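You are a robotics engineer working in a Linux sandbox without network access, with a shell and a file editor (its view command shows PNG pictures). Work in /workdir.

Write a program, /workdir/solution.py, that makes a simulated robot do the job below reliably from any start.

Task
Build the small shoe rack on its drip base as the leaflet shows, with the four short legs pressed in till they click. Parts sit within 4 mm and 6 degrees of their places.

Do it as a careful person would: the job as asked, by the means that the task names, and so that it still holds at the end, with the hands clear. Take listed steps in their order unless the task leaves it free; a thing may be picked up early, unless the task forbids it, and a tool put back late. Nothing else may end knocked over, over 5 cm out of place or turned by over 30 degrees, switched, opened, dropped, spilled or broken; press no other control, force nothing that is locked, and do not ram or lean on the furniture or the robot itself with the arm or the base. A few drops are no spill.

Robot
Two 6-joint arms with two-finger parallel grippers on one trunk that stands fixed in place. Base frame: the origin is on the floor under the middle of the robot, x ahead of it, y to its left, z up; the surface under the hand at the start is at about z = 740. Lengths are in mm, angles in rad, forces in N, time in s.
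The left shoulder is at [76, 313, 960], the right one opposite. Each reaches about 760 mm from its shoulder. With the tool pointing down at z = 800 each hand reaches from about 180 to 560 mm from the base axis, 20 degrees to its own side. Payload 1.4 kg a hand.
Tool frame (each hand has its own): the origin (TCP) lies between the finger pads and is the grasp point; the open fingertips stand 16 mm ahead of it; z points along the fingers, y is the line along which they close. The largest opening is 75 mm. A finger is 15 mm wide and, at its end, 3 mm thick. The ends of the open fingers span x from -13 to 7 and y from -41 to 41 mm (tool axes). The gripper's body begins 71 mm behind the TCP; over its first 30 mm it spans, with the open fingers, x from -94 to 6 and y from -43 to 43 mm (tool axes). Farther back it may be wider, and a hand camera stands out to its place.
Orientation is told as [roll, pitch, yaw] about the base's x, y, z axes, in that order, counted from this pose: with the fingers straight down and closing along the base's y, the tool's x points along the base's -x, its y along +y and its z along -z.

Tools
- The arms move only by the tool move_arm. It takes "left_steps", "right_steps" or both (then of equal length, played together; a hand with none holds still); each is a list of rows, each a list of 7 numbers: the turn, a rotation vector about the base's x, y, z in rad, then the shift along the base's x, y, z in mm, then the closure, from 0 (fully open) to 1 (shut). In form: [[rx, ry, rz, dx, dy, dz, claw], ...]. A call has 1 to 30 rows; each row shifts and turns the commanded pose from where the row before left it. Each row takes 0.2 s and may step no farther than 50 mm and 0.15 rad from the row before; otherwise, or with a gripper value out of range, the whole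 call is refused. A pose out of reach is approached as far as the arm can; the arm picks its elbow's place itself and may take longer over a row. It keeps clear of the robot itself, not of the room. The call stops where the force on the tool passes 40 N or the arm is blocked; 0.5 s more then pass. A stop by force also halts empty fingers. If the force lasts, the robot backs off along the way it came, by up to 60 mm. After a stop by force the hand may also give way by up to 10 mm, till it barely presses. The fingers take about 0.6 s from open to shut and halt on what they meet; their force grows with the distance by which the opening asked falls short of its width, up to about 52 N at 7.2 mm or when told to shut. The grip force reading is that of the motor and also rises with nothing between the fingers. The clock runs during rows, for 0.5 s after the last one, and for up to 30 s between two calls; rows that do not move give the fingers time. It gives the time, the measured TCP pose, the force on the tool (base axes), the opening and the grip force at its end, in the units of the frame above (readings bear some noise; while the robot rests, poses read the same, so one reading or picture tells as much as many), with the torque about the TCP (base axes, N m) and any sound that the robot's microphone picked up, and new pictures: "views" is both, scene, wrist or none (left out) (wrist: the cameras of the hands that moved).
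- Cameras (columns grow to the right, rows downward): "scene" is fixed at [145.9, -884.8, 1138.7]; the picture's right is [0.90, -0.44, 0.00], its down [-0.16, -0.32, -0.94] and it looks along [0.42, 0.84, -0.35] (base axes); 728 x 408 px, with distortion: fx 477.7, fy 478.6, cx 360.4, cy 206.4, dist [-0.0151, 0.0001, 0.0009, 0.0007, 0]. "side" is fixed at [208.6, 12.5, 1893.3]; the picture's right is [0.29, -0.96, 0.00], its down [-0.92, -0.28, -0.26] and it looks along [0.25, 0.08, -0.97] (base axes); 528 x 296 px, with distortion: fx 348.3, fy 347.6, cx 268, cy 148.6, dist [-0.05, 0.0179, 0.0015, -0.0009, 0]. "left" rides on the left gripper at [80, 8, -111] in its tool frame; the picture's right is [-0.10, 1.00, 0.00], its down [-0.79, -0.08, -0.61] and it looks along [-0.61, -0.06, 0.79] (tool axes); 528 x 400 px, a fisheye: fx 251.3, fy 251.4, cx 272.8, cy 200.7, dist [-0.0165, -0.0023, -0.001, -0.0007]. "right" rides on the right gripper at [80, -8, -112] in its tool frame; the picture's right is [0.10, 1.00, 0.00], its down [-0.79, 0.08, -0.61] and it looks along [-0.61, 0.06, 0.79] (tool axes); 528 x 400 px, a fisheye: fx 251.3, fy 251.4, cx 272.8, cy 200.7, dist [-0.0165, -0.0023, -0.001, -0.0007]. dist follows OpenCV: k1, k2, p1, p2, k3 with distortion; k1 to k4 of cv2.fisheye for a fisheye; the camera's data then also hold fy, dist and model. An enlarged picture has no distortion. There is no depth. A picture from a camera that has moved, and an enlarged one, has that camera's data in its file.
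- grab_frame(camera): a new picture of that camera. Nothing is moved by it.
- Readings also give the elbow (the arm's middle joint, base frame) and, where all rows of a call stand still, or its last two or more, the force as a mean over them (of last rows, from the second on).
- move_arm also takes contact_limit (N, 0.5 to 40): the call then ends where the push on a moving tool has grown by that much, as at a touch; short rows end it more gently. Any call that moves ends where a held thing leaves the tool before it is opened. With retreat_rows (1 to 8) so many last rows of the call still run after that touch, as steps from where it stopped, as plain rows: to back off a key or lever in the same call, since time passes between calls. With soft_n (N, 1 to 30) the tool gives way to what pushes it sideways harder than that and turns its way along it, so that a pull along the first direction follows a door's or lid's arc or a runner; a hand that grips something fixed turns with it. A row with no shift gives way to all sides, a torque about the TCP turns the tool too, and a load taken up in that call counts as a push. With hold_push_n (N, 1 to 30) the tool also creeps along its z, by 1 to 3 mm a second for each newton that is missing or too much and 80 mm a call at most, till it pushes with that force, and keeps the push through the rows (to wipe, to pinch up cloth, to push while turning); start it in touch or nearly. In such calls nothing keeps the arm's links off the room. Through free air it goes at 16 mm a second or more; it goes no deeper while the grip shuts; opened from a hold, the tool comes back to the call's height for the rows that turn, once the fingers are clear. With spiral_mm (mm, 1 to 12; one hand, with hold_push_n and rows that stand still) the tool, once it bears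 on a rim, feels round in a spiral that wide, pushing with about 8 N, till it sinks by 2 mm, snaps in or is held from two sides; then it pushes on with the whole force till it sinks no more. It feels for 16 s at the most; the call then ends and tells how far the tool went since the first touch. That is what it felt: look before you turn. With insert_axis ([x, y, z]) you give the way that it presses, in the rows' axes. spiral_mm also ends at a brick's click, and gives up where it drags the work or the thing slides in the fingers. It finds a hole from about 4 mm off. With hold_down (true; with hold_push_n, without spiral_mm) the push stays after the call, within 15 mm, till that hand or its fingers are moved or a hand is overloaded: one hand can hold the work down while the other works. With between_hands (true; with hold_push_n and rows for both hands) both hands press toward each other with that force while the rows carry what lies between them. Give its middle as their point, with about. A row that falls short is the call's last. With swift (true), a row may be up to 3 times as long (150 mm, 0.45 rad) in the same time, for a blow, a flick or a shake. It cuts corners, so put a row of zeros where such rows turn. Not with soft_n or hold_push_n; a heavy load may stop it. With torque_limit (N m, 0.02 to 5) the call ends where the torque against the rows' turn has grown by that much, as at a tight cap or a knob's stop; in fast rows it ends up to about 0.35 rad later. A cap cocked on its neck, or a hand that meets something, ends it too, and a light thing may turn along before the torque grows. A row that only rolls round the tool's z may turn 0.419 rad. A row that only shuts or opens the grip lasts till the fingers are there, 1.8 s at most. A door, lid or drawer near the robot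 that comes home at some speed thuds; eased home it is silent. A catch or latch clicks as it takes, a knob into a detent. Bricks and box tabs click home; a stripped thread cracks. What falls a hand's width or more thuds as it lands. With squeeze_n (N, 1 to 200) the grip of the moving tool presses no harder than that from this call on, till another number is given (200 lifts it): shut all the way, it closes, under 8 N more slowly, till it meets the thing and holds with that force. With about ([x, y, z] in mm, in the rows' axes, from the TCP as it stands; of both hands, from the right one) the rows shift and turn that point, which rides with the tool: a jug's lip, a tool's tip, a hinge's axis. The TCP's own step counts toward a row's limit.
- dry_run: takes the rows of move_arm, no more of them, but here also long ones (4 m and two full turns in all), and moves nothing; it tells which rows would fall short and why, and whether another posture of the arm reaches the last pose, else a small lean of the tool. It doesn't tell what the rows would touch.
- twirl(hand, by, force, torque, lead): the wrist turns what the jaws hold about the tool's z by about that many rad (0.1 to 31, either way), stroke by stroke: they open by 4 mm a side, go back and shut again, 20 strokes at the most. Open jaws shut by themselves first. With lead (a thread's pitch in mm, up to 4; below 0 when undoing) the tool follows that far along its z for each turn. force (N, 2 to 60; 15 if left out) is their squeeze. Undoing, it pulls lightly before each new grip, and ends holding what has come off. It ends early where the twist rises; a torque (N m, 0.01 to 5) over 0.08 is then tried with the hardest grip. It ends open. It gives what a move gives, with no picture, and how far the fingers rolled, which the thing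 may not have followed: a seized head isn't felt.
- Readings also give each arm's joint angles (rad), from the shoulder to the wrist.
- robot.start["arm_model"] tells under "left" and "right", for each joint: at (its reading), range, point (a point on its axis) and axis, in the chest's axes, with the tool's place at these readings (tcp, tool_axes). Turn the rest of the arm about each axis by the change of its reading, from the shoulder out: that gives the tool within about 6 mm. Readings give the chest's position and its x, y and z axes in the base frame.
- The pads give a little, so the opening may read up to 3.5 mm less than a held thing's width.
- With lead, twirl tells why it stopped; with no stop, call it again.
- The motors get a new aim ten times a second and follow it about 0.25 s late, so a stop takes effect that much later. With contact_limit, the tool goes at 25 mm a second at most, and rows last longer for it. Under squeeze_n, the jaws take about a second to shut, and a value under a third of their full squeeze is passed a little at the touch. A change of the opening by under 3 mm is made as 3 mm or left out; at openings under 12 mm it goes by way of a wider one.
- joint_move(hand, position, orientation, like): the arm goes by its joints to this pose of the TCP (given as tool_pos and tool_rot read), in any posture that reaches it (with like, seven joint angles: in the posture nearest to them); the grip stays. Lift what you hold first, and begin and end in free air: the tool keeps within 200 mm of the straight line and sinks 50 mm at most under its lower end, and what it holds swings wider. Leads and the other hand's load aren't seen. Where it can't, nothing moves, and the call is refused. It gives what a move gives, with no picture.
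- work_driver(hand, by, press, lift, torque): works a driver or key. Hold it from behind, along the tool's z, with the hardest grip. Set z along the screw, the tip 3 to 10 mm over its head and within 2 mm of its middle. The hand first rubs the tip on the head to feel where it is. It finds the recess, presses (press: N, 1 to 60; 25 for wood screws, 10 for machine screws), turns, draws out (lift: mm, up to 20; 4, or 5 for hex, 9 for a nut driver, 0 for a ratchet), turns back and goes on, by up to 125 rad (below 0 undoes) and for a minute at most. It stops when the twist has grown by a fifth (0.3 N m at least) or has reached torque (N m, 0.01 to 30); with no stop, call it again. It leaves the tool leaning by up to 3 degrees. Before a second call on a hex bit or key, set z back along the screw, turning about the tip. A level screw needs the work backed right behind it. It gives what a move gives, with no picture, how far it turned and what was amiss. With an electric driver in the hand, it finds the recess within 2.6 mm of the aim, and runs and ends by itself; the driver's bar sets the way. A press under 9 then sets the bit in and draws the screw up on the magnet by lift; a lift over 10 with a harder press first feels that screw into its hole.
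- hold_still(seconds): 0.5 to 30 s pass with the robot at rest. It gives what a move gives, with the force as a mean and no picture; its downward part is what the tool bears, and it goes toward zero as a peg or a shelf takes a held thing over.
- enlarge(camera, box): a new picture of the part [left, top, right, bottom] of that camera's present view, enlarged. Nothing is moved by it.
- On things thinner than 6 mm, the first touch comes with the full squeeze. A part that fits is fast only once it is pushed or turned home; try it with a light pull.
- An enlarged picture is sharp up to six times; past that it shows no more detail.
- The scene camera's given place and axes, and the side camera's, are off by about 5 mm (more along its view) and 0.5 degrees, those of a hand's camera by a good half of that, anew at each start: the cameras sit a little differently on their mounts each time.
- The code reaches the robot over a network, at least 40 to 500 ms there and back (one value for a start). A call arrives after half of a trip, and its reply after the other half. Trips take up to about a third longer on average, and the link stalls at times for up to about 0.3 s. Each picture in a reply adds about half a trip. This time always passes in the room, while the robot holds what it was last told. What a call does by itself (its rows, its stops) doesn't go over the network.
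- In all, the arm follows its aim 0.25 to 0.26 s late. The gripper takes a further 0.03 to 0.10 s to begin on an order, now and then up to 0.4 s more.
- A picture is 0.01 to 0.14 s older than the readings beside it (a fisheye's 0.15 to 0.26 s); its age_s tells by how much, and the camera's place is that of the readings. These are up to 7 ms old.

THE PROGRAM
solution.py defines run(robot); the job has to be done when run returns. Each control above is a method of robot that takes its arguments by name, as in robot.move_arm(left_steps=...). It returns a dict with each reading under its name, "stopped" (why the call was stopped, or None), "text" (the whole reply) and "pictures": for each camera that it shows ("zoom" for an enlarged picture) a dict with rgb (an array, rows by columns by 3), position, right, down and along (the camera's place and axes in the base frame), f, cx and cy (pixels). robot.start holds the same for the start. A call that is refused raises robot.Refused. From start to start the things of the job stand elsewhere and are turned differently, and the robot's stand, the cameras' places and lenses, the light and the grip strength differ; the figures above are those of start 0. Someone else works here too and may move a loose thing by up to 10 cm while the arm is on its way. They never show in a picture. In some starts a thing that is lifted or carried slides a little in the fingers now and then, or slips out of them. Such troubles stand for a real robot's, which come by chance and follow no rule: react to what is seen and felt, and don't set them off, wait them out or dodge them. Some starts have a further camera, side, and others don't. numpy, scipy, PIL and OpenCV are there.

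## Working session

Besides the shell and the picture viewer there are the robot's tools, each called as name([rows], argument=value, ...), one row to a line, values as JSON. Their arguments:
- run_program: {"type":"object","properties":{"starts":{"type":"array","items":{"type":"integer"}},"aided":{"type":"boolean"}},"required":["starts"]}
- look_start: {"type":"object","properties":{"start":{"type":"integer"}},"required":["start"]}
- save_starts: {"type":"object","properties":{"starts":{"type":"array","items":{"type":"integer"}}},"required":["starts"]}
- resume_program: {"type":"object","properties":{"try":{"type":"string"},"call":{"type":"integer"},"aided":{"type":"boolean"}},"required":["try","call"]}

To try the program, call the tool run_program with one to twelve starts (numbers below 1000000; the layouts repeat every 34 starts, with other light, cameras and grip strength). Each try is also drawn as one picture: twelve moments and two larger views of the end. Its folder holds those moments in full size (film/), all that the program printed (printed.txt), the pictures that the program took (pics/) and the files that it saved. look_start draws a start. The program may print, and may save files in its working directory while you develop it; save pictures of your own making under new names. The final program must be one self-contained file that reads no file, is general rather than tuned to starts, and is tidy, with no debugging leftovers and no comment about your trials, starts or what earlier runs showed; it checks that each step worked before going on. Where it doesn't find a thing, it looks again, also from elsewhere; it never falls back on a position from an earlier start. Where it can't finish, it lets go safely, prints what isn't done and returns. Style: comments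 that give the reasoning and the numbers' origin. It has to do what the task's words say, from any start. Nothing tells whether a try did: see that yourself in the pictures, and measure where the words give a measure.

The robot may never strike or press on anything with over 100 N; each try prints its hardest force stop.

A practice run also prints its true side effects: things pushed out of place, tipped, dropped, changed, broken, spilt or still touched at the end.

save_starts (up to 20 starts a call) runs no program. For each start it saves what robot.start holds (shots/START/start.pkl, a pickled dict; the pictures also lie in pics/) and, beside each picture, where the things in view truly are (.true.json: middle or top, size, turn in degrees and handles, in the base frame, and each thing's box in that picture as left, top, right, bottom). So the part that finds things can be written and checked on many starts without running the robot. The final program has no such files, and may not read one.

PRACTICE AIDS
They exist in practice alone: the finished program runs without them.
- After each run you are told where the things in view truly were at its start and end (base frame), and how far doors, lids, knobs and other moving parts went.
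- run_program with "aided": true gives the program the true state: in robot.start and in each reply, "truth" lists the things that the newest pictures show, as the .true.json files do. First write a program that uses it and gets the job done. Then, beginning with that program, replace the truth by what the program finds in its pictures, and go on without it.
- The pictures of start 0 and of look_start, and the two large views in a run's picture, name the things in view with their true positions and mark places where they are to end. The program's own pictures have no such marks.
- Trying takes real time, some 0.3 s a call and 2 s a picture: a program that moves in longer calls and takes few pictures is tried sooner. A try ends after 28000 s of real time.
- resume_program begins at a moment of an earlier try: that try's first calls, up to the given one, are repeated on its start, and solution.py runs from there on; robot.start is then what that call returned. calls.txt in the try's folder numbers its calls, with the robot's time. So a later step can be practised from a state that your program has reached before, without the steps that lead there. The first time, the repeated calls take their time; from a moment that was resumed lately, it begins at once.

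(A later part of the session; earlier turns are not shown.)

```bash
cd /workdir; sed -n 300,600p src/c_vision.py
```

```text
def scatter(sets, free, catch, keep_best, count=160):
    """Parallel edges can hold a fit in a wrong place. This starts many fits at once, on a linear model,
    and gives the steps to the best few results. They start about `catch` px around the present place;
    with two cameras, most of them along the ways that one of the two can't tell."""
    rng, parts, reach = np.random.default_rng(0), [], 10 + 2 * catch
    for s in sets:
        pixels, J = s.motion(free)
        keep = np.argsort(-s.weight * rng.random(len(pixels)))[:300]
        parts.append(((J * s.across[:, :, None]).sum(1)[keep], *s.edges(pixels, reach, keep),
                      s.weight[keep] * s.weight.sum() / s.weight[keep].sum(), np.full(len(keep), s.view.eye is sets[0].view.eye)))
    J, offset, sure, odds, weight, first = (np.concatenate(part).astype(np.float32) for part in zip(*parts))
    offset, sure = (np.ascontiguousarray(part.T[:, None]) for part in (offset, sure))
    table = np.arange(-reach, reach + 0.1, 0.5, dtype=np.float32)[:, None]
    now, one, rows = strain(free), np.eye(6 * len(free)), np.arange(len(J))
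    scale = J.T @ (J * weight[:, None]) / weight.sum()
    held = [0] + [J.T @ (J * (weight * part)[:, None]) / 100 for part in (first, 1 - first) if not first.all()]
    steps = np.concatenate([rng.normal(size=(count // len(held), len(one)))
                            @ np.linalg.cholesky(np.linalg.inv(one / 1.8**2 + scale / catch**2 + H)).T for H in held])
    steps *= np.linspace(0, 1, len(steps))[rng.permutation(len(steps)), None] ** 0.3
    for width in (0.6 * catch, 0.4 * catch, 2.2, 1.6, 1.2, 1.0, 1.0, None):
        moves = (steps @ J.T).astype(np.float32)
        # What each sample earns, and where it is drawn to, is tabled by its move in half pixels.
        pull = np.minimum(3 * sure, 1) * np.exp(-0.5 * ((offset - table) / (width or 1.0)) ** 2)
        at = np.clip(2 * (moves + reach) + 0.5, 0, 4 * reach).astype(int)
        hold = weight * pull.max(0)[at, rows]
        if width:
            hold *= TRUST / width
            g = (hold * (((pull * offset).sum(0) / (pull.sum(0) + 1e-6))[at, rows] - moves)) @ J - now - steps
            steps = steps + np.linalg.solve(one + (J.T * hold[:, None]) @ J, g[..., None])[..., 0]
    score, best = hold.sum(1) - ODDS * odds[rows, at // 2] @ weight - surprise(now + steps), []
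    while len(best) < keep_best and np.isfinite(score).any():
        best.append(steps[score.argmax()])
        score[(((steps - best[-1]) @ scale) * (steps - best[-1])).sum(1) < 1.0] = -np.inf
    return best


def samples(views, bodies, free=None):
    """With `free`, only the samples that those bodies move in the picture."""
    sets = []
    for view in views:
        shown = [b for b in bodies if not free or any((f in b.chain()) != (f in view.eye.chain()) for f in free)]
        sets += [Samples(view, shown)] if shown else []
    return [s for s in sets if len(s.weight) > 5]


def merit(sets, free):
    return sum(hit for hit, _ in agreement(sets).values()) - surprise(strain(free))


def take_best(sets, free, steps, reach, widths):
    """Fits the free bodies from each of these starting steps, and leaves them at the best result."""
    begin, results = [b.rel for b in free], []
    for step in steps:
        nudge(free, step)
        refine(sets, free, reach, widths)
        results.append((merit(sets, free), [b.rel for b in free]))
        for body, rel in zip(free, begin):
            body.rel = rel
    for body, rel in zip(free, max(results, key=lambda r: r[0])[1]):
        body.rel = rel


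def locate(views, bodies, free, tries=3, blur=3, rounds=1, catch=5):
    """Moves the free bodies so that the edges of `bodies` fit the views. Returns the information matrix."""
    seen, stay = samples(views, bodies, free), [np.zeros(6 * len(free))]
    if seen and tries:
        starts = [start for s in seen if s.weight.sum() > 0.1 * max(s.weight.sum() for s in seen)
                  for start in search(s, free, tries, blur)]
        take_best(seen, free, stay + [-strain(free)] + starts + scatter(seen, free, 3 * blur, 2), 2 * blur + 1,
                  (blur, 0.8 * blur, 0.6 * blur, 0.4 * blur, 1.0))
        seen = samples(views, bodies, free)
    for _ in range(rounds if seen else 0):
        take_best(seen, free, stay + scatter(seen, free, catch, 3), 4, (1.5, 1.2, 1.0))
    return refine(seen, free, 3, (1.2, 1.0, 0.8, 0.8))


# ------------------------------------------------------------------------------------------------
# Finding: a thing that stands anywhere on the table is first sought by its colour.
# ------------------------------------------------------------------------------------------------
STUFF = {"base": 0, "bar": 1, "handle": 1, "rod": 2, "card": 3}  # blue, black, steel, white; upright steel mirrors wood
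CELL = 4.0  # mm between the places that are tried
WHOLE_TABLE = np.array([[170, -660], [960, 660]])  # what the hands can reach of it, and a little more


def stuff_map(view, stuff, but=()):
    """Whether each pixel looks like that stuff (+1) or not (-1); 0 where a known thing shows.

    Light and colour cast vary, so colours are taken as log ratios to the table's wood, the warmest stuff
    there. On that scale paper is 0.4 brighter, the base 0.35 darker and black parts 1.1; grey is 0.4 to 0.5
    cooler and the base 0.6.
    """
    (width, height), bright, cool = view.size, view.bright, view.cool
    floor = view.table_points(np.mgrid[1:height:3, 1:width:3][::-1].reshape(2, -1).T)
    free = view.sees(floor, but) & (floor[:, 2] < TABLE + 2)
    table = np.c_[bright[1::3, 1::3].ravel(), cool[1::3, 1::3].ravel()][free & (norm(floor[:, :2] - [560, 0]) < 480)]
    if len(table) < 100:
        return np.zeros((height, width), np.float32)
    wood = np.median(table[table[:, 1] < np.median(table[:, 1])], 0)
    black, grey = np.clip((wood[0] - bright - 0.4) / 0.4, 0, 1), np.clip((cool - wood[1] - 0.12) / 0.25, 0, 1)
    dim, light = np.clip((wood[0] - bright + 0.2) / 0.2, 0, 1), np.clip((bright - wood[0]) / 0.3, -1, 1)
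    like = (grey * (1 - black / 2) * dim, black, grey * (1 - black), (1 + grey * light) / 2)[stuff]
    free = cv2.resize(free.reshape(len(range(1, height, 3)), -1).astype(np.float32), (width, height))
    return ((2 * like - 1) * free).astype(np.float32)


def evenly(points, count):
    """So many of the points, evenly spread, so that a thing's ends get their share."""
    chosen, apart = [], np.full(len(points), np.inf)
    for _ in range(count):
        chosen.append(points[apart.argmax()])
        apart = np.minimum(apart, norm(points - chosen[-1]))
    return np.array(chosen)


def marks(bodies):
    """Points inside the bodies and just beside them, on a few levels: x, y, z, weight."""
    if bodies[0].kind == "card":  # the white around its dark picture, and that picture
        white = [[0, y, z] for y in range(-66, 67, 12) for z in (-40, 58)]
        white += [[0, y, z] for y in (-90, -76, 76, 90) for z in (-26, 8, 26)]
        dark = [[0, y, z] for y in range(-56, 57, 16) for z in (-26, 8, 26)]
        return np.concatenate([np.c_[apply(bodies[0].pose, part), np.full(len(part), sign / len(part) / 2)]
                               for part, sign in ((white, 1), (dark, -1))])
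    rng, rows = np.random.default_rng(0), []
    corners = np.concatenate([body.corners() for body in bodies])
    points = rng.uniform(corners.min(0) - [18, 18, 0], corners.max(0) + [18, 18, 0], (12000, 3))

    def gaps():
        return np.min([b.shape.distance(apply(inv(b.pose), points)) for b in bodies], 0)

    points[:, 2] = rng.choice(np.percentile(points[gaps() < -2, 2], [20, 50, 80]), len(points))
    gap = gaps()
    for part, sign in ((points[gap < -2], 1), (points[(gap > 8) & (gap < 18)], -1)):
        chosen = evenly(part, 40 + 10 * len(bodies))
        rows.append(np.c_[chosen, np.full(len(chosen), sign / len(chosen) / 2)])
    return np.concatenate(rows)


def scan(view, family, region, count):
    """The best shifts (within the region: least and most x, y) and turns for a thing that stands at the
    origin, with what stands in it. Returns (score, pose) pairs; a score of 1 means that every mark fits."""
    coloured = [b for b in family if b.kind in STUFF]
    if not coloured:
        return []
    points, votes = marks(coloured), stuff_map(view, STUFF[coloured[0].kind], family)
    size = norm(points[:, :2]).max()
    pad, (n, m) = int(size / CELL) + 2, (np.ptp(region, axis=0) / CELL).astype(int)
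    x, y = np.mgrid[-pad:n + pad, -pad:m + pad] * CELL + np.reshape(region[0], (2, 1, 1))
    planes, peaks = {}, []
    for z in set(points[:, 2]):
        c = apply(inv(view.eye.pose), np.stack([x, y, 0 * x + z], -1))
        planes[z] = cv2.remap(votes, view.pixels(c).astype(np.float32), None, cv2.INTER_LINEAR)
    for yaw in np.linspace(0, 2 * np.pi, 2 * int(np.pi * size / (1.6 * CELL)), endpoint=False):
        score = np.zeros((n, m), np.float32)
        for (i, j), p in zip(np.round(points[:, :3] @ rot_z(yaw)[:2].T / CELL).astype(int) + pad, points):
            cv2.scaleAdd(planes[p[2]][i:i + n, j:j + m], p[3], score, score)
        for i, j in np.argwhere((score > 0.3) & (score == cv2.dilate(score, np.ones((9, 9))))):
            peaks.append((score[i, j], x[i + pad, j + pad], y[i + pad, j + pad], yaw))
    peaks, best = np.array(sorted(peaks, reverse=True)).reshape(-1, 4), []
    while len(peaks) and len(best) < count:
        score, px, py, yaw = peaks[0]
        best.append((score, pose(rot_z(yaw), [px, py, 0])))
        turned = abs(wrap(peaks[:, 3] - yaw, 2 * np.pi if family[0].kind in ("holder", "leaflet") else np.pi))
        peaks = peaks[(norm(peaks[:, 1:3] - [px, py]) > 26) | (turned > 25 * DEG)]
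    return best


def odd_map(view, base):
    """For every second pixel: +1 where something shows instead of the wood or the base, -0.5 where they seem to
    show (steel mirrors them), and 0 where a known part or an arm does. What is wider than any part, like the
    floor, isn't odd."""
    bright, cool = view.bright[::2, ::2], view.cool[::2, ::2]
    pixels = 2 * np.indices(cool.shape)[::-1].reshape(2, -1).T
    points, eye = view.table_points(pixels), view.eye.pose[:3, 3]
    covered = hidden(eye, points, [b for b in view.screens() if b.kind not in ("base", "holder")])
    lit, on_base = view.shows(100 * view.rays(pixels), pixels), hidden(eye, points, [base])
    near = (np.c_[points[:, :2], np.ones(len(points))] @ view.known().T).max(1) < 200
    tray, wood = (cv2.erode((part & lit & near & ~covered).reshape(cool.shape).astype(np.float32), np.ones((3, 3)))
                  for part in (on_base, ~on_base))
    shade, blue = (np.median(tone[tray > 0]) if tray.sum() > 100 else usual
                   for tone, usual in ((bright, -0.35), (cool, 0.6)))
    unlike_base = np.maximum(ramp(abs(cool - blue), 0.06, 0.12), ramp(bright - shade, 0.25, 0.45))
    unlike_wood = np.maximum(ramp(cool, 0.12, 0.28), ~lit.reshape(cool.shape)).astype(np.float32)
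    unlike_wood = cv2.morphologyEx(unlike_wood, cv2.MORPH_TOPHAT, cv2.getStructuringElement(cv2.MORPH_ELLIPSE, (31, 31)))
    odd = tray * (1.5 * unlike_base - 0.5) + wood * (1.5 * unlike_wood - 0.5)
    return cv2.GaussianBlur(odd.astype(np.float32), (0, 0), 0.6)


def votes(maps, points):
    """How odd the points (n x m x 3) look, in each of the (view, odd map) pairs."""
    return np.array([cv2.remap(odd, view.pixels(apply(inv(view.eye.pose), points)).astype(np.float32) / 2, None,
                               cv2.INTER_LINEAR) for view, odd in maps])


def oddness(maps, poses, shape):
    """How well a part fills odd spots at each pose, up to 1. Seen end on, it explains less of them."""
    points, along = placed(poses, innards(shape))[..., :3], poses[:, :3, np.argmax(shape.high - shape.low)]
    ends = np.array([(unit(points.mean(1) - view.eye.pose[:3, 3]) * along).sum(1) for view, _ in maps])
    return (votes(maps, points).mean(2) * np.sqrt(1 - 0.85 * ends**2)).mean(0)


class Ground:
    """The table and the things on it, whose distances are tabled up to 40 mm."""
    LOW, HIGH = np.r_[WHOLE_TABLE[0], TABLE], np.r_[WHOLE_TABLE[1], TABLE + 340]

    def __init__(self, bodies):
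        axes = [np.arange(low, high, CELL) for low, high in zip(self.LOW, self.HIGH)]
        self.grid = np.full([len(axis) for axis in axes], 40, np.float32)
        for body in bodies:
            box = tuple(slice(*np.searchsorted(axis, [ends.min() - 40, ends.max() + 40]))
                        for axis, ends in zip(axes, body.corners().T))
            points = np.stack(np.meshgrid(*(axis[part] for axis, part in zip(axes, box)), indexing="ij"), -1)
            gaps = body.shape.distance(apply(inv(body.pose), points.reshape(-1, 3)))
            self.grid[box] = np.minimum(self.grid[box], gaps.reshape(points.shape[:3]))

    def gaps(self, points):
        cells = np.moveaxis((points - self.LOW) / CELL, -1, 0)
        return np.minimum(map_coordinates(self.grid, cells, order=1, mode="nearest"), points[..., 2] - TABLE)

    def support(self, poses, shape):
        """For a part at each pose: by how much it floats, needing support on every side of its middle, and how
        deep each of its balls lies inside something. 3 mm of each are put down to errors."""
        balls = placed(poses, shape.balls)
        gaps, off = self.gaps(balls[..., :3]) - balls[..., 3], balls - balls.mean(1, keepdims=True)
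        floating = np.max([np.where(sign * off[..., k] > -6, gaps, 40).min(1) for k in (0, 1) for sign in (1, -1)], 0)
        return np.maximum(floating - 3, 0), np.maximum(-gaps - 3, 0)


@functools.cache
def innards(shape):
    points = np.random.default_rng(0).uniform(shape.low, shape.high, (6000, 3))
    return np.c_[evenly(points[shape.distance(points) < -2.5], 28), np.zeros(28)]


def odd_spots(maps, ground, rng):
    """Up to 1500 points on the rays of odd pixels, near enough to something to be on a part that rests there."""
    spots = [np.zeros((0, 3))]
    for view, odd in maps:
        floor, eye = view.table_points(2 * np.argwhere(odd > 0.4)[:, ::-1]), view.eye.pose[:3, 3]
        if len(floor):
            floor = rng.choice(floor, 30000)
            points = floor + (eye - floor) * (3 + rng.exponential(rng.choice([12, 80], (30000, 1)))) / (eye[2] - floor[:, 2:])
            over_table = ((points > ground.LOW) & (points < ground.HIGH)).all(1)
            spots.append(points[over_table & (abs(ground.gaps(points) - 20) < 18) & (norm(points - eye) < 700)])
    spots = np.concatenate(spots)
    if len(spots) < 1500:
        return spots
    worth = np.concatenate([votes(maps, part[None]).mean((0, 1)) for part in np.array_split(spots, len(maps))])
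    return spots[np.argsort(-worth - 0.6 * rng.random(len(spots)))[:1500]]


def fallen_poses(maps, shape, ground, last):
    """Poses, the best first, at which a part could rest and would fill the odd spots in these (view, odd map)
    pairs. It counts a little if the part lies level or stands upright, and if it is near its last known place.

    The part is laid along many pairs of spots, on any of its sides; the best of these poses are then improved
    by random steps.
    """
    rng, middle, size = np.random.default_rng(len(maps)), (shape.low + shape.high) / 2, shape.high - shape.low
    spots, inside = odd_spots(maps, ground, rng), innards(shape) - np.r_[middle, 0]
    if len(spots) < 100:
        return []

    def score(poses, strictness):
        away, poses = norm(poses[:, :2, 3] - last[:2]), poses @ shift(*-middle)
        floating, sunk = ground.support(poses, shape)
        level = abs(poses[:, 2, :3]).max(1) ** 40
        return oddness(maps, poses, shape) + 0.1 * (level - 1) - 0.0003 * away - strictness * (floating + sunk.max(1))

    pairs = abs(cdist(spots, spots) / size.max() - 0.6) < 0.4
    partners = np.argsort(-(pairs * rng.random(pairs.shape)), 1)[:, :20].ravel()
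    spots, n = np.repeat(spots, 20, 0), len(partners)
    along = unit((spots[20 * partners] - spots) * rng.choice([[1, 1, 0], [1, 1, 1]], n) + rng.normal(size=(n, 3)))
    across = unit(np.cross(EZ, along))
    roll = turn(along * (rng.integers(4, size=n) * np.pi / 2 + rng.normal(size=n) * rng.choice([0.02, 0.4], n))[:, None])
    poses = np.tile(np.eye(4), (n, 1, 1))
    poses[:, :3, :3] = roll @ np.roll(np.stack([along, across, np.cross(along, across)], 2), size.argmax(), 2)
    poses[:, :3, 3] = spots - np.einsum("nij,nj->ni", poses[:, :3, :3], rng.choice(inside[:, :3], n))
    poses = poses[np.argsort(-np.concatenate([score(part, 0.01) for part in np.array_split(poses, 6)]))[:300]]
    for step in np.geomspace(12, 1.5, 12):
        steps = rng.normal(size=(len(poses), 20, 6)) * rng.random((len(poses), 20, 6)) * np.repeat([1, 3 / size.max()], 3)
        steps[:, 0] = 0
        tries = moved(np.repeat(poses, 20, 0), step * steps.reshape(-1, 6))
        scores = score(tries, 0.025).reshape(-1, 20)
        poses = tries[20 * np.arange(len(poses)) + scores.argmax(1)]
    order, results = np.argsort(-scores.max(1))[:(scores.max(1) > 0).sum()], []
    while len(order) and len(results) < 4:
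        results.append(poses[order[0]] @ shift(*-middle))
        points = placed(poses[order], inside)[..., :3]
        order = order[cdist(points[0], points.reshape(-1, 3)).min(0).reshape(len(order), -1).max(1) > 12]
    return results
```

```bash
cd /workdir; cat src/e_plan.py
```

```text
# ------------------------------------------------------------------------------------------------
# Planning: which hand takes which part by which grip, and by which way it gets there.
# ------------------------------------------------------------------------------------------------
FAR = 30.0      # mm: gaps wider than this aren't told apart
MARGIN = 7.0    # mm between each open finger and the part
FINGERTIPS = shift(0, 0, -15)  # a grip that keeps the fingers off the table under a thin part


def clearance(balls, bodies, others=()):
    """For each set of balls in a stack, the least gap to the table, the bodies and other balls."""
    points, radii = balls[..., :3], balls[..., 3]
    gaps = np.minimum(points[..., 2] - TABLE - radii, FAR)
    low, high = (points - radii[..., None]).min(1), (points + radii[..., None]).max(1)
    for body in bodies:
        T, shape = body.pose, body.shape
        middle, half = apply(T, (shape.low + shape.high) / 2), abs(T[:3, :3]) @ (shape.high - shape.low) / 2
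        rows = np.flatnonzero(((low < middle + half + FAR) & (high > middle - half - FAR)).all(1))
        local = apply(inv(T), points[rows])
        i, j = np.nonzero(norm(np.maximum(np.maximum(shape.low - local, local - shape.high), 0)) - radii[rows] < FAR)
        for k in range(0, len(i), 20000):
            a, b = i[k:k + 20000], j[k:k + 20000]
            gaps[rows[a], b] = np.minimum(gaps[rows[a], b], shape.distance(local[a, b]) - radii[rows[a], b])
    if len(others):
        reach = others[:, 3:] + FAR
        for k in np.flatnonzero(((low < (others[:, :3] + reach).max(0)) & (high > (others[:, :3] - reach).min(0))).all(1)):
            gaps[k] = np.minimum(gaps[k], (cdist(points[k], others[:, :3]) - others[:, 3]).min(1) - radii[k])
    return gaps.min(1)


def side_gap(poses, balls, bodies):
    """For a thing of balls at each of these poses, its least gap to the bodies as seen from above."""
    balls = placed(poses, balls)
    balls[..., 2] = TABLE + 500
    return clearance(balls, [Body("", block_shape(([*b.shape.low[:2], 0], [*b.shape.high[:2], 1000])), None, b.pose) for b in bodies])


def stand_gap(q):
    """The hand's gap to the room that the robot keeps it out of: its stand and the arm's foot.

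    The sizes are those at which dry_run reports the robot's body; they hold to about 8 mm.
    """
    hand = np.array([[87, 0, -120, 10], [-3, -12, 8, 9], [-3, 12, 8, 9], [-44, 0, -166, 25]]
                    + [[x, y, -76, 21] for x in (-78, -10) for y in (-30, 30)], float)
    x, y, z, radius = np.moveaxis(placed(forward(q, "left"), hand), 2, 0)
    foot = arm_foot("left")
    blocks = np.array([[x - 175, z - 861], [np.hypot(x - foot[0], y - foot[1]) - 65, z - 1040]])
    gaps = np.hypot(*np.maximum(blocks, 0).swapaxes(0, 1)) + np.minimum(blocks.max(1), 0)
    return (gaps.min(0) - radius).min(1)


def joint_room(q):
    return np.minimum(q - JOINT_LOW, JOINT_HIGH - q)


def posture_cost(q):
    """Grows as joints near their ends, the elbow gets straight and the hand nears the stand: no room is left
    there to correct. An elbow bent by 0.6 rad leaves 23 mm of reach, one bent by 0.25 only 4."""
    room = joint_room(q)
    good, cost = room.min(-1) > 0, np.full(q.shape[:-1], np.inf)
    q, room = q[good], room[good]
    cost[good] = (((0.12 / (room + 0.05)) ** 2 + 400 * np.maximum(0.04 - room, 0)).sum(1)
                  + 25 * ramp(q[:, 2] - FOREARM_RISE, 0.6, 0.25) ** 2 + 0.3 * q[:, 4] ** 2 + 0.05 * q[:, 5] ** 2 + gap_cost(stand_gap(q) / 2.5))
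    return cost


def gap_cost(gap):
    """A gap of 3 mm is about what the hand may be off by after a look."""
    return np.where(gap > 0, (4 / np.maximum(gap - 1, 2)) ** 2 + 8 * np.maximum(3 - gap, 0), np.inf)


def make_grips(kind):
    """The tool's poses in a part's axes, and how little each is liked.

    The fingers close across the part and lean along it. A lean of 20 to 40 degrees lays the longest
    line of the part on the pads, and lets the camera see the part's end.
    """
    grips = []
    for lean in range(-60, 81, 10):
        liking = ((lean - 30) / 45) ** 2
        if kind in ("leg", "post"):
            length, depths = (LEG, (9, 16)) if kind == "leg" else (POST, (20, 36))
            grips += [(pose(aim(0, lean * DEG), [0, 0, length - s]), liking + 0.5 * (s < 12)) for s in depths]
        elif kind == "rod" and -20 <= lean <= 60:
            grips += [(pose(aim(90 * DEG, lean * DEG), [0, y, 0]) @ shift(0, 0, -3), liking + (y / 40) ** 2)
                      for y in (-45, -20, 0)]
        elif kind == "bar" and -30 <= lean <= 60:
            grips += [(pose(aim(k * 90 * DEG, lean * DEG), [0, k * y, 27]), liking + (y / 40) ** 2)
                      for y in (-40, -20, 0, 20) for k in (-1, 1)]
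        elif kind == "handle" and -20 <= lean <= 60:
            grips += [(pose(rot_y(side * DEG) @ aim(90 * DEG, lean * DEG), [0, y, HOOP_TOP]),
                       liking + (y / 45) ** 2 + (side / 60) ** 2) for y in (-35, 0, 35) for side in range(-60, 61, 15)]
        elif kind == "base" and 0 <= lean <= 50:  # a boss, by the fingertips, which stay above the rim
            grips += [(pose(aim(yaw * DEG, lean * DEG), [x, y, 26]) @ shift(0, 0, -9), liking)
                      for x in (-SOCKET_X, SOCKET_X) for y in (-SOCKET_Y, SOCKET_Y) for yaw in range(0, 360, 20)]
    grips += [(grip, 10 + abs(lean) / 30) for lean in range(-40, 51, 10) for grip in spare_grips(kind, lean * DEG)]
    return np.array([g for g, _ in grips]), np.array([liking for _, liking in grips])


def spare_grips(kind, lean):
    """Grips for a part that has fallen and lies on its side, or upside down."""
    if kind in ("leg", "post"):
        length = SHAPES[kind].high[2]
        return [pose(aim(0, np.pi / 2 + lean), [0, 0, share * length]) @ FINGERTIPS for share in (0.2, 0.35, 0.5, 0.65, 0.8)]
    along = aim(90 * DEG, lean)
    if kind == "rod":
        return [pose(along, [0, y, 0]) @ FINGERTIPS for y in (-90, -45, 0)]
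    if kind == "handle":
        return [pose(rot_y(side * DEG) @ along, [0, y, HOOP_TOP]) @ FINGERTIPS for y in (-35, 0, 35) for side in (-90, 90)]
    if kind == "bar":  # over its teeth, by the fingers' front halves, or else from below
        return [pose(rot_y(side * DEG) @ rot_z(end) @ along, [0, y * np.cos(end), 23]) @ shift(0, 0, -back)
                for side, back in ((-90, 10), (90, 10), (180, 5)) for end in (0, np.pi) for y in (-44, -20, 20)]
    return []


def make_twins(kind):
    """The changes of a part's axes that leave it looking the same."""
    spins = np.arange(24) * 15 * DEG
    if kind in ("leg", "post"):
        flip = pose(rot_x(np.pi), [0, 0, LEG if kind == "leg" else POST])
        return np.array([end @ pose(rot_z(a)) for end in (np.eye(4), flip) for a in spins])
    if kind == "rod":
        return np.array([pose(rot_z(end) @ rot_y(a)) for end in (0, np.pi) for a in spins])
    return np.array([pose(rot_z(end)) for end in ((0,) if kind == "bar" else (0, np.pi))])


GRIPS = {kind: make_grips(kind) for kind in WIDTH}
TWINS = {kind: make_twins(kind) for kind in WIDTH}
LIFT = {"bar": 36, "leg": 34, "post": 34, "rod": 26, "handle": 34}  # out of a socket, and 12 mm more
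# A loose bar rolls to face the pads as they shut, so the hand may take it leaning across it: degrees, cost.
ROLLS = {0: 0.0, -10: 1.5, 10: 1.5, -18: 3.0, 18: 3.0}


def reach_table(arm, kind, place, grips, bodies=None, loose=False):
    """For each grip, the cost of holding a part at `place` and of lifting it from there, and the twin of
    `place` that gives it. Without bodies, only the joints count."""
    twins, extra = TWINS[kind], 0
    if loose and kind == "bar":
        twins = np.array([shift(0, 0, 23) @ pose(rot_y(a * DEG)) @ shift(0, 0, -23) for a in ROLLS])
        extra = np.c_[list(ROLLS.values())]
    tools = (place @ twins)[:, None] @ grips
    cost = np.full(tools.shape[:2], np.inf)
    q = inverse(tools, arm.side)
    near = (tools[..., 2, 2] < 0.3) & (joint_room(q)[..., [0, 1, 3, 4, 5]].min(-1) > -0.25)
    if near.any():
        cost[near] = sum(posture_cost(arm.calibration.joints(raised(tools[near], z), 2)) for z in (0, LIFT[kind])) / 2
    good = np.isfinite(cost)
    if bodies is not None and good.any():
        q = arm.calibration.joints(tools[good], 3)
        balls = arm.balls(q, WIDTH[kind] + 2 * MARGIN, loaded=False)
        gap = np.min([clearance(balls + [0, 0, z, 0], bodies) for z in (0, 18, LIFT[kind])], 0)
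        cost[good] += gap_cost(gap) + arm.dislike(q)
    return (cost + extra).min(0), place @ twins[(cost + extra).argmin(0)]


def crowding(kind):
    """For each grip, a cost for taking up the half of the part that the other hand needs in a handover."""
    balls = placed(GRIPS[kind][0], hand_balls(WIDTH[kind]))
    along = balls[..., 1] if kind in ("handle", "rod", "bar") else SHAPES[kind].high[2] / 2 - balls[..., 2]
    return np.maximum((along + balls[..., 3]).max(1) + 6, 0) / 10


def meeting_poses(side, bodies):
    """Tool poses in the free room before the chest, where both hands reach with ease, and their costs: a part
    that slips should fall on the table, and not far."""
    places = np.array([[[x, 0, z, 110]] for x in (330, 420, 500) for z in (900, 980, 1060, 1140)], float)
    gaps = clearance(places, bodies)
    places = places[gaps >= min(gaps.max(), 0), 0, :3]
    turns = [aim(-SIDE[side] * yaw * DEG, tilt * DEG) @ rot_z(roll * DEG)
             for yaw in range(0, 91, 15) for tilt in range(15, 106, 15) for roll in range(-105, 106, 15)]
    costs = (places[:, 2] - 900) / 300 + ramp(places[:, 0] - front_of(bodies), 60, 0)
    return np.array([pose(R, place) for place in places for R in turns]), np.repeat(costs, len(turns))


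def front_of(bodies):
    """The least x to which the table is known to reach."""
    return min(b.corners()[:, 0].min() for b in bodies if b.parent is None)


def parked(arm):
    """Joint angles with the hand high up and off to its own side."""
    k = SIDE[arm.side]
    return inverse(pose(aim(k * 10 * DEG, 30 * DEG), [350, k * 430, 1060]), arm.side)


def plan_handover(giver, taker, kind, grip, wanted, bodies):
    """The giver holds a part by `grip`; `wanted` is what each grip would cost the taker afterward.
    Returns the cost, the giver's pose, and the part's twin and the grip for the taker."""
    grips, opening = GRIPS[kind][0], WIDTH[kind] + 2 * MARGIN
    choice = [k for k in np.argsort(wanted + crowding(kind))[:24] if np.isfinite(wanted[k])]
    pairs = np.array(list(itertools.product(range(len(TWINS[kind])), choice)), int).reshape(-1, 2)
    relative = inv(grip) @ TWINS[kind][pairs[:, 0]] @ grips[pairs[:, 1]]
    balls = np.r_[hand_balls(WIDTH[kind]), hand_balls(opening)[:52]]
    cost = wanted[pairs[:, 1]]
    for width in (WIDTH[kind], opening):  # lifted by 2 m, the table doesn't count
        gap = clearance(placed(raised(relative, 2000), hand_balls(width)), [], balls + [0, 0, 2000, 0])
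        cost = cost + gap_cost(gap - 3) / 2
    best = [k for k in np.argsort(cost)[:150] if np.isfinite(cost[k])]
    meetings, own = meeting_poses(giver.side, bodies)
    q = giver.calibration.joints(meetings, 2)
    own = own + posture_cost(q) + giver.dislike(q)
    easy = np.argsort(own)[:min(225000 // max(len(best), 1), np.isfinite(own).sum())]  # as many as memory allows
    meetings, own = meetings[easy], own[easy]
    q = inverse(meetings[:, None] @ relative[best], taker.side)
    total = own[:, None] + cost[best] + posture_cost(q) + taker.dislike(q)
    order, results = np.argsort(total, None)[:np.isfinite(total).sum()], []
    ranks = np.unique(np.geomspace(1, 1e5, 600).astype(int)) - 1  # all of the best, ever fewer of the rest
    for i, j in zip(*np.unravel_index(order[ranks[ranks < len(order)]], total.shape)):
        if len(results) > 5 and total[i, j] > min(r[0] for r in results) - 1:
            break
        tools = meetings[i] @ relative[best[j]] @ np.array([np.eye(4), shift(0, 0, -45)])
        mine, theirs = giver.calibration.joints(meetings[i:i + 1]), taker.calibration.joints(tools)
        fixed, moving = giver.balls(mine, opening, loaded=False), taker.balls(theirs, opening)
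        room = min(clearance(fixed, bodies).min(), clearance(moving, bodies).min(),
                   clearance(moving[:, -2 - LINKS:], [], fixed[0]).min(), clearance(fixed[:, -2 - LINKS:], [], moving[0]).min())
        if room > 20:  # a taker that has to get around the giver may find no way
            coming = taker.balls(np.linspace(parked(taker), theirs[1], 15), opening)
            around_giver = 4 * (clearance(coming, [], fixed[0]).min() < 5)
            twin, k = pairs[best[j]]
            results.append((own[i] + cost[best[j]] + (posture_cost(theirs) + taker.dislike(theirs)).mean() + around_giver,
                            meetings[i], TWINS[kind][twin], grips[k]))
    return min(results, key=lambda r: r[0], default=(np.inf,))


def waypoints(arm, ends, count):
    """Joint angles through which a way between two ends may lead: poses above and behind them, and `count`
    random ones, each between the ends and around them."""
    rng, tools = np.random.default_rng(len(arm.shunned)), arm.calibration.true(ends)
    poses = [moved(T, np.r_[up * EZ - back * unit((T[:3, 3] - arm_foot(arm.side)) * [1, 1, 0]), 0, 0, 0])
             for T in tools for up, back in ((25, 0), (60, 0), (110, 0), (25, 40), (70, 70), (150, 50), (200, 120))]
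    poses += [T @ shift(0, 0, -back) for T in tools for back in (40, 100)]
    steps = rng.normal([-20, 0, 50, 0, 0, 0], [60, 60, 50, 0.2, 0.2, 0.2], (count, 6)) * rng.uniform(0.2, 2, (count, 1))
    around = arm.calibration.joints(np.r_[poses, moved(tools[np.arange(count) % 2], steps)])
    between = ends[0] + rng.random((count, 1)) * (ends[1] - ends[0])
    between += rng.normal([0, -0.3, -0.1, 0, 0, 0], [0.2, 0.25, 0.3, 0.4, 0.2, 0.3], (count, 6))
    return np.clip(np.r_[around, between], JOINT_LOW + 0.03, JOINT_HIGH - 0.03)


def hazard(arm, q, bodies):
    """How ill the held part would fall at these joint angles: off the table's front, out of reach, or far down."""
    if not arm.held:
        return np.zeros(len(q))
    x, _, z = placed(arm.calibration.true(q) @ arm.grip.rel @ arm.held.rel, arm.held.shape.balls).T[:3]
    return 6 * ramp(x.min(0) - front_of(bodies), 90, -30) ** 2 + 2 * ramp(x.mean(0), 600, 720) + (z.min(0) - TABLE) / 150


def cheapest(costs, passable, rounds):
    """The cheapest passable chain of legs from node 0 to node 1, or None. Only the legs of the chain that
    is the cheapest so far are checked; blocked ones are struck from the costs."""
    for _ in range(rounds):
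        before, route = dijkstra(costs, indices=0, return_predecessors=True)[1], [1]
        if before[1] < 0:
            break
        while route[0]:
            route.insert(0, before[route[0]])
        for a, b in zip(route, route[1:]):
            if not passable(a, b):
                costs[a] *= 1.03  # the other legs from there are likely blocked as well
                costs[a, b] = costs[b, a] = 0
                break
        else:
            return route
    return None


def plan_route(arm, goal, bodies, fixed, opening=None):
    """Corners (joint angles) of a free way from where the arm is to `goal`: the shortest and safest through
    some waypoints, checked leg by leg, and as far from the bodies and the fixed balls as can be. None if there is none."""
    ends = np.array([arm.q, goal])
    levers = np.array([500, 500, 400, 250, 200, 130])  # mm that the hand moves for one rad of each joint

    def gaps(q):
        balls = arm.balls(q, opening)
        load = balls[:, len(hand_balls(0)):-LINKS]  # the robot's body doesn't reach past x = 150
        return np.minimum(np.minimum(clearance(balls, bodies, fixed), stand_gap(q) - 6),
                          (load[..., 0] - load[..., 3]).min(1, initial=np.inf) - 150)

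    def free(q, wanted):
        """Near the ends, the gap has only to grow from what it is there."""
        return gaps(q) >= np.minimum((tight + wanted / 130 * cdist(q * levers, ends * levers)).min(1), wanted)

    tight = gaps(ends) - 1.5
    for wanted, count in ((20, 30), (11, 60), (4, 120)):
        nodes = waypoints(arm, ends, count)
        nodes = np.r_[ends, nodes[free(nodes, wanted)]]
        lengths = cdist(nodes * levers, nodes * levers)
        costs, risks = 40 + lengths, hazard(arm, nodes, bodies)
        passable = functools.cache(lambda a, b: free(np.linspace(nodes[a], nodes[b], 4 + int(lengths[a, b] / 14)), wanted).all())
        route = cheapest(costs, passable, 5 * count)
        if route:
            return nodes[cheapest(costs * (1 + (risks + risks[:, None]) / 2), passable, 5 * count) or route]
    return None


def eased(arm, corners):
    """Rows along the corners that start and end each leg gently, so that no corner is cut."""
    path = []
    for a, b in zip(corners, corners[1:]):
        balls = arm.balls(np.linspace(a, b, 6))[..., :3]
        length, done = max(norm(np.diff(balls, axis=0)).max(1).sum(), 1e-3), 0.0
        while done < length:
            done += min(7 + 0.7 * done, 5 + 0.45 * (length - done), 45)
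            path.append(a + (b - a) * min(done / length, 1))
    return path
```

```bash
cd /workdir; sed -n 1,290p src/f_scene.py
```

```text
# ------------------------------------------------------------------------------------------------
# The table: what stands on it, where to look at it from, and how to get about over it.
# ------------------------------------------------------------------------------------------------
STANDING = spread(0.7, 0.7, 0, 0, 0, 0.2)  # a thing on the table, from one look to the next
NEW = spread(6, 9, 0, 0, 0, 3)             # a thing that was found by its colour
FALLEN = spread(3, 3, 3, 3, 3, 3)          # and a part that was found as an odd spot
SPOTS = np.mgrid[200:900:50, -600:601:50, TABLE + 20:TABLE + 21].reshape(3, -1).T
# The four ways in which a bar fills about the same room: as it is, end for end, and both upside down.
FLIPS = [pose(np.diag([x, x * z, z]), [0, 0, BAR_HEIGHT * (z < 0)]) for z in (1, -1) for x in (1, -1)]
FITS, GONE = 0.55, 0.38  # share of a thing's edges that is found: about 0.7 in the right place, under 0.3 elsewhere


def kit():
    """The things that are sought beside the base, each with what stands in it, all about the origin."""
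    def make(kind, parent=None, rel=None, sigma=None):
        return Body(kind, SHAPES[kind], parent, on_table(0, 0, 0) if rel is None else rel, sigma)

    holder, rest, leaflet = make("holder"), make("rest"), make("leaflet")
    parts = [make(kind, holder, shift(HOLDER_ROWS[kind], y, HOLDER_FLOOR), spread(0.3, 0.3, 0, 1, 1, 0))
             for kind in ("leg", "post") for y in np.linspace(-SOCKET_Y, SOCKET_Y, 4)]
    parts += [make("handle", holder, shift(x, 0, HOLDER_FLOOR), spread(0.5, 0.5, 0, 0, 1, 0.3)) for x in HOLDER_ROWS["handle"]]
    rods = [make("rod", rest, notch, spread(0.5, 1.5, 0, 0, 0, 0.1)) for notch in NOTCHES]
    card = make("card", leaflet, pose(rot_y(29.7 * DEG), [0, 0, 46]))
    return [[holder] + parts, [rest] + rods] + [[make("bar")] for _ in range(4)] + [[leaflet, card]]


def lookouts(side):
    """Joint angles, well inside their ranges, at which the camera faces the table."""
    q = np.random.default_rng(0).uniform([-1.4, -0.9, 0.8, -0.6, -0.9, -1.7], [0.6, 1.0, 2.7, 1.38, 0.9, 1.7], (40000, 6))
    q[:, 0] *= SIDE[side]
    eyes = np.concatenate([forward(part, side) @ MOUNT[side] for part in np.split(q, 10)])
    clear = eyes[:, :3, :3] @ unit([0, -0.4, 1])  # the middle of the picture's part above the fingers
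    x, y, z = eyes[:, :3, 3].T
    q = q[(clear[:, 2] < -0.25) & (x > 150) & (y * SIDE[side] > -120) & (z > TABLE + 130)]
    return q[stand_gap(q) > 30]


def likelihood(middle, width):
    """For each of the spots on the table, how likely a thing is there."""
    return np.exp(-0.5 * (norm(SPOTS[:, :2] - middle) / width) ** 2) + 0.01


def outlined(bodies):
    return [b for b in bodies if len(b.shape.edges)]


def around(T, distance=125):
    """The region near a pose; by default, where a thing may be that someone has moved by up to 10 cm."""
    return T[:2, 3] + [[-distance], [distance]]


def covers(body, T):
    """Whether a pose's origin lies over or under the body, or within 10 mm of that."""
    place = (inv(body.pose) @ T)[:2, 3]
    return ((place > body.shape.low[:2] - 10) & (place < body.shape.high[:2] + 10)).all()


def alike(A, B):
    """Whether two long things at these poses would stand in each other's way, one along the other."""
    across, along = abs((inv(A) @ B)[:2, 3])
    return across < 24 and along < 130 and abs(wrap(yaw_of(A) - yaw_of(B), np.pi)) < 30 * DEG


def off_axis(arm, points):
    """The angle from the axis of the arm's camera to the middle of the points."""
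    return np.arccos(unit(apply(inv(arm.eye.pose), points).mean(0))[2])


def in_sight(c, field):
    """Which points, in the camera's axes, show well: off the picture's border and the shut fingers."""
    across, down = np.moveaxis(unit(c[..., :2]) * np.arctan2(norm(c[..., :2]), c[..., 2])[..., None], -1, 0)
    return (np.hypot(across, down) < field) & (abs(down) < 0.72) & (down < 0.9 * np.maximum(abs(across) - 0.15, 0) - 0.2)


def overlook(eyes, spots):
    """How well (0 to 1) each spot on the table is seen from each place: from near, and from above."""
    distance = cdist(eyes, spots)
    steep = (eyes[:, 2:] - spots[:, 2]) / distance
    return np.clip((750 - distance) / 300, 0, 1) * np.clip((steep - 0.35) / 0.35, 0, 1)


def from_aside(blind, eyes, points):
    """How well each point is seen from each place: from near, across the level direction `blind`, and at a
    slant that tells heights as well as distances."""
    rays = points - eyes[:, None]
    across, steep = abs(np.cross(unit(rays * [1, 1, 0]), blind)[..., 2]), -unit(rays)[..., 2]
    return (0.2 + across) * ramp(steep, 0, 0.35) * np.clip((0.95 - steep) / 0.25, 0.3, 1) / np.maximum(norm(rays), 200)


def novelty(eyes, past):
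    """A look from within 80 mm of a past one tells less that is new."""
    return np.clip(cdist(eyes, past).min(1, keepdims=True) / 80, 0.1, 1)


class Table:
    surveyed = False

    def __init__(self, robot):
        self.robot, self.things, self.base = robot, [], None
        self.lost = []     # things, each with what stands in it, that are to be found again
        self.doubted = []  # places where a lost part seemed to be, but didn't show well or couldn't be taken
        self.arms = [Arm(robot, side) for side in SIDE]
        self.lookouts = {arm: lookouts(arm.side) for arm in self.arms}

    def other(self, arm):
        return self.arms[arm is self.arms[0]]

    def free_arms(self):
        return [arm for arm in self.arms if not arm.held]

    def obstacles(self, *but):
        return [b for b in self.things if b not in but and b.chain()[-1].kind != "hand"]

    def roots(self):
        """The things that stand on the table by themselves, and whose edges are fitted."""
        return [b for b in self.things if b.parent is None and b.sigma.any()]

    def family(self, body):
        return [b for b in self.things if body in b.chain()]

    # -- getting about ---------------------------------------------------------------------------
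    def route(self, arm, T, opening=None, beside=None):
        """A way to T, with the other hand where it is or at the pose `beside`. That arm gets 15 mm more room,
        since the robot leaves a way that brings its arms nearer than about that."""
        other = self.other(arm)
        q = other.q if beside is None else other.calibration.joints(beside)
        return plan_route(arm, arm.calibration.joints(T), self.obstacles(), other.balls(q[None])[0] + [0, 0, 0, 15], opening)

    def go(self, arm, T, opening=None):
        """Takes the tool to T by a free way; if there is none, the other arm first makes room. Empty fingers
        get a new opening at the start, or else at the end if a thing is still near them."""
        if opening is not None and all(clearance(arm.balls(arm.q[None], width), self.obstacles())[0] > 7
                                       for width in np.linspace(arm.width, opening, 5)):
            arm.set_empty_fingers(opening)
        corners, other, arm.goal = self.route(arm, T), self.other(arm), arm.calibration.joints(T)
        if corners is None and not other.held:
            self.park(other)
            corners = self.route(arm, T)
        if corners is None:
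            raise Trouble(f"no free way for the {arm.side} arm")
        arm.follow(eased(arm, corners), rest=2)
        if opening is not None:
            arm.set_empty_fingers(opening)

    def park(self, arm):
        corners = self.route(arm, arm.calibration.true(parked(arm))) if norm(arm.q - parked(arm)) > 0.15 else None
        if corners is not None:
            arm.follow(eased(arm, corners), rest=2)

    # -- looking ---------------------------------------------------------------------------------
    def screens(self, arm, *own):
        """Gives what may hide things from this arm's camera: all things, and the other arm as it is now."""
        other = self.other(arm)
        arms = [Body("arm", Balls(other.balls(other.q[None], loaded=False)[0])), *own]
        return lambda: arms + [b for b in self.things if b.kind not in ("rest", "unknown")]

    def known(self):
        """The lines (a, b, c: a x + b y + c < 0 inside) 30 mm around all things, once all are found. The
        table's front edge may be nearer than that."""
        if not self.surveyed:
            return []
        corners = np.concatenate([b.corners()[:, :2] for b in self.roots()])
        return np.r_[ConvexHull(corners).equations - [0, 0, 30], [[-1, 0, corners[:, 0].min()]]]

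    def picture(self, arm, points=None):
        """A new picture of this arm's camera; with points, an enlarged one of the room around them."""
        if points is None:
            picture = self.robot.grab_frame(camera=arm.side)["pictures"][arm.side]
        else:  # the 528 px span 170 mm or more: on a finer scale the shapes' own errors would show
            c = apply(inv(arm.eye.pose), points)
            pixels = arm.view.pixels(c)
            half = max(np.ptp(pixels, axis=0).max() / 2 + 12, np.clip(arm.view.focal[0] * 85 / norm(c).mean(), 44, 70))
            middle = np.clip((pixels.min(0) + pixels.max(0)) / 2, half, arm.view.size - half)
            box = np.r_[middle - half, middle + half].astype(int).tolist()
            picture = self.robot.enlarge(camera=arm.side, box=box)["pictures"]["zoom"]
        return View(picture, arm.eye, self.screens(arm, arm.hand), self.known)

    def look(self, arms, focus=(), close=None):
        """Fits the hands, what they hold and the things in `focus` to new pictures. `close` gives sets of
        points of which enlarged pictures are taken as well. Returns, for each thing of which enough shows,
        the share of its edges that lie where they should."""
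        fresh, views = [arm for arm in arms if not arm.has_looked or close is None], []
        before = {root: root.corners() for root in self.roots()}
        for arm in fresh:
            arm.view = self.picture(arm)
            views.append(arm.view)
            self.orient(arm)
        views += self.close_ups(arms, close()) if close else []
        for arm in arms:
            own = [view for view in views if view.eye is arm.eye]
            if any(view is not arm.view for view in own):
                locate(own, outlined(self.obstacles()), [arm.hand], tries=0)
        loose = list(focus) + [arm.grip for arm in arms if arm.held]
        for body in loose:
            self.fit_one(views, body)
        for arm in arms:
            if arm.held and len(arms) > 1:  # the other camera sees what this one can't tell
                locate(views, outlined(self.things), [arm.hand], tries=2)
                self.fit_one(views, arm.grip)
                hit, total = tally([view for view in views if view.eye is not arm.eye], [arm.held])
                if hit < (FITS + 0.05) * total:
                    self.widen(views, outlined(self.things), arm.hand, 2.5)
                locate(views, outlined(self.things), [arm.hand, arm.grip], tries=0, catch=9)
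        shares = self.fit(arms, fresh, views, loose)
        for bar in [*focus, *(arm.held for arm in arms if arm.held)]:
            if bar.kind == "bar" and len(bar.facing) > 1 and self.face_bar(bar, views):
                raise Reversed("the bar is the other way round")
        for root, corners in before.items():
            if norm(root.corners() - corners).max() > 22:
                raise Trouble(f"the {root.kind} stands elsewhere than it seemed")
        return shares

    def close_ups(self, arms, sets):
        """Enlarged pictures of sets of points, best by a camera whose hand holds nothing; one does for all
        sets if they lie within 120 px."""
        views = []
        for arm in sorted(arms, key=lambda arm: arm.held is not None):
            able = [arm.view.sees(points, self.things).all() and off_axis(arm, points) < 0.8 for points in sets]
            mine, sets = ([points for points, can in zip(sets, able) if can == want] for want in (True, False))
            if mine and np.ptp(arm.view.pixels(apply(inv(arm.eye.pose), np.concatenate(mine))), axis=0).max() < 120:
                mine = [np.concatenate(mine)]
            views += [self.picture(arm, points) for points in mine]
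        return views

    def widen(self, views, shown, body, factor):
        """Seeks a body that fits badly farther around its home, and keeps the result if it is clearly better."""
        near, sigma, (hit, total) = body.rel, body.sigma, tally(views, shown)
        body.rel, body.sigma = body.home, sigma * factor
        locate(views, shown, [body], tries=4, blur=6)
        locate(views, shown, [body], tries=2)
        better, of = tally(views, shown)
        self.note_find(body, 'wide', hit, total, better / (of + 1e-9))
        if better - GONE * of > hit - GONE * total + max(6, 0.03 * total):
            body.home = near = body.rel
        body.rel, body.sigma = near, sigma

    def fit_one(self, views, body):
        """Fits one thing by itself. A held one that doesn't fit nearby may have slid in the fingers."""
        shown = outlined(self.family(body))
        locate(views, shown, [body], tries=2)
        hit, total = tally(views, shown)
        if body.kind == "grip" and hit < (FITS - 0.05) * total:
            self.widen(views, shown, body, np.array([4, 1, 4, 1, 4, 1]))
        if body.kind == "grip" and shown[0].kind == "rod":  # only its ends tell where it lies along its length
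            along = np.r_[shown[0].rel[:3, 1] / body.sigma[:3], 0, 0, 0]
            take_best(samples(views, shown), [body], [d * along for d in np.arange(-15, 16, 1.5)], 4, (2.0, 1.2))

    def orient(self, arm):
        """Fits the hand to its picture. A thing that isn't where it was is sought in the same picture."""
        world = outlined(self.obstacles())
        locate([arm.view], world, [arm.hand], blur=6 if arm.hand.sigma[3:].max() > 2 * DEG else 3)
        hit, total = tally([arm.view], world)
        if hit < FITS * total:
            self.widen([arm.view], world, arm.hand, 2.5)
        score = agreement(samples([arm.view], world))
        for root in self.roots():
            hit, total = sum((score.get(b, 0) for b in self.family(root)), np.zeros(2))
            if total > 25 and hit < GONE * total and self.find(arm.view, self.family(root), around(root.pose)):
                arm.hand.rel = arm.hand.home
                locate([arm.view], world, [arm.hand, root])

    def fit(self, arms, fresh, views, loose):
        """The last fit of a look, of everything at once. The arms with a fresh picture learn from it."""
        things = outlined(self.things)
        free = [arm.hand for arm in arms] + list(dict.fromkeys(loose + self.roots()))
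        covariance = np.linalg.inv(locate(views, things, free, tries=0, rounds=2))
        own = {body: covariance[6 * k:6 * k + 6, 6 * k:6 * k + 6] for k, body in enumerate(free)}
        for arm in arms:
            hit, total = tally([arm.view], outlined(self.obstacles()))
            self.note_find(arm.hand, 'fit', hit, total, 0)
            if arm in fresh and hit > GONE * total:
                arm.calibration.add(arm.q, arm.pose, own[arm.hand] * np.outer(arm.hand.sigma, arm.hand.sigma))
            arm.has_looked = True
        score = agreement(samples(views, things))
        for body in self.roots():
            hit, total = sum((score.get(b, 0) for b in self.family(body)), np.zeros(2))
            shrink = np.clip(np.sqrt(np.diag(own[body])), 0.5, 1) if hit > FITS * total > 50 else 1
            body.put(None, body.rel, np.maximum(body.sigma * shrink, STANDING))
        for arm in self.arms:
            arm.grip.home = arm.grip.rel
        return {body: hit / total for body, (hit, total) in score.items() if total > 6}

    def lookout(self, arm, points, worth, field=0.92):
        """The tool pose, well clear of all else, from which the points are best seen within `field` rad of
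        the camera's axis, with its worth. worth(places) gives that of each point from each camera place."""
        q, other = self.lookouts[arm], self.other(arm)
        eyes = arm.calibration.true(q) @ arm.eye.rel
        value = worth(eyes[:, :3, 3]) * np.exp(-0.04 * norm(q - arm.q))[:, None]
        for part in np.array_split(np.arange(len(q)), 8):
```

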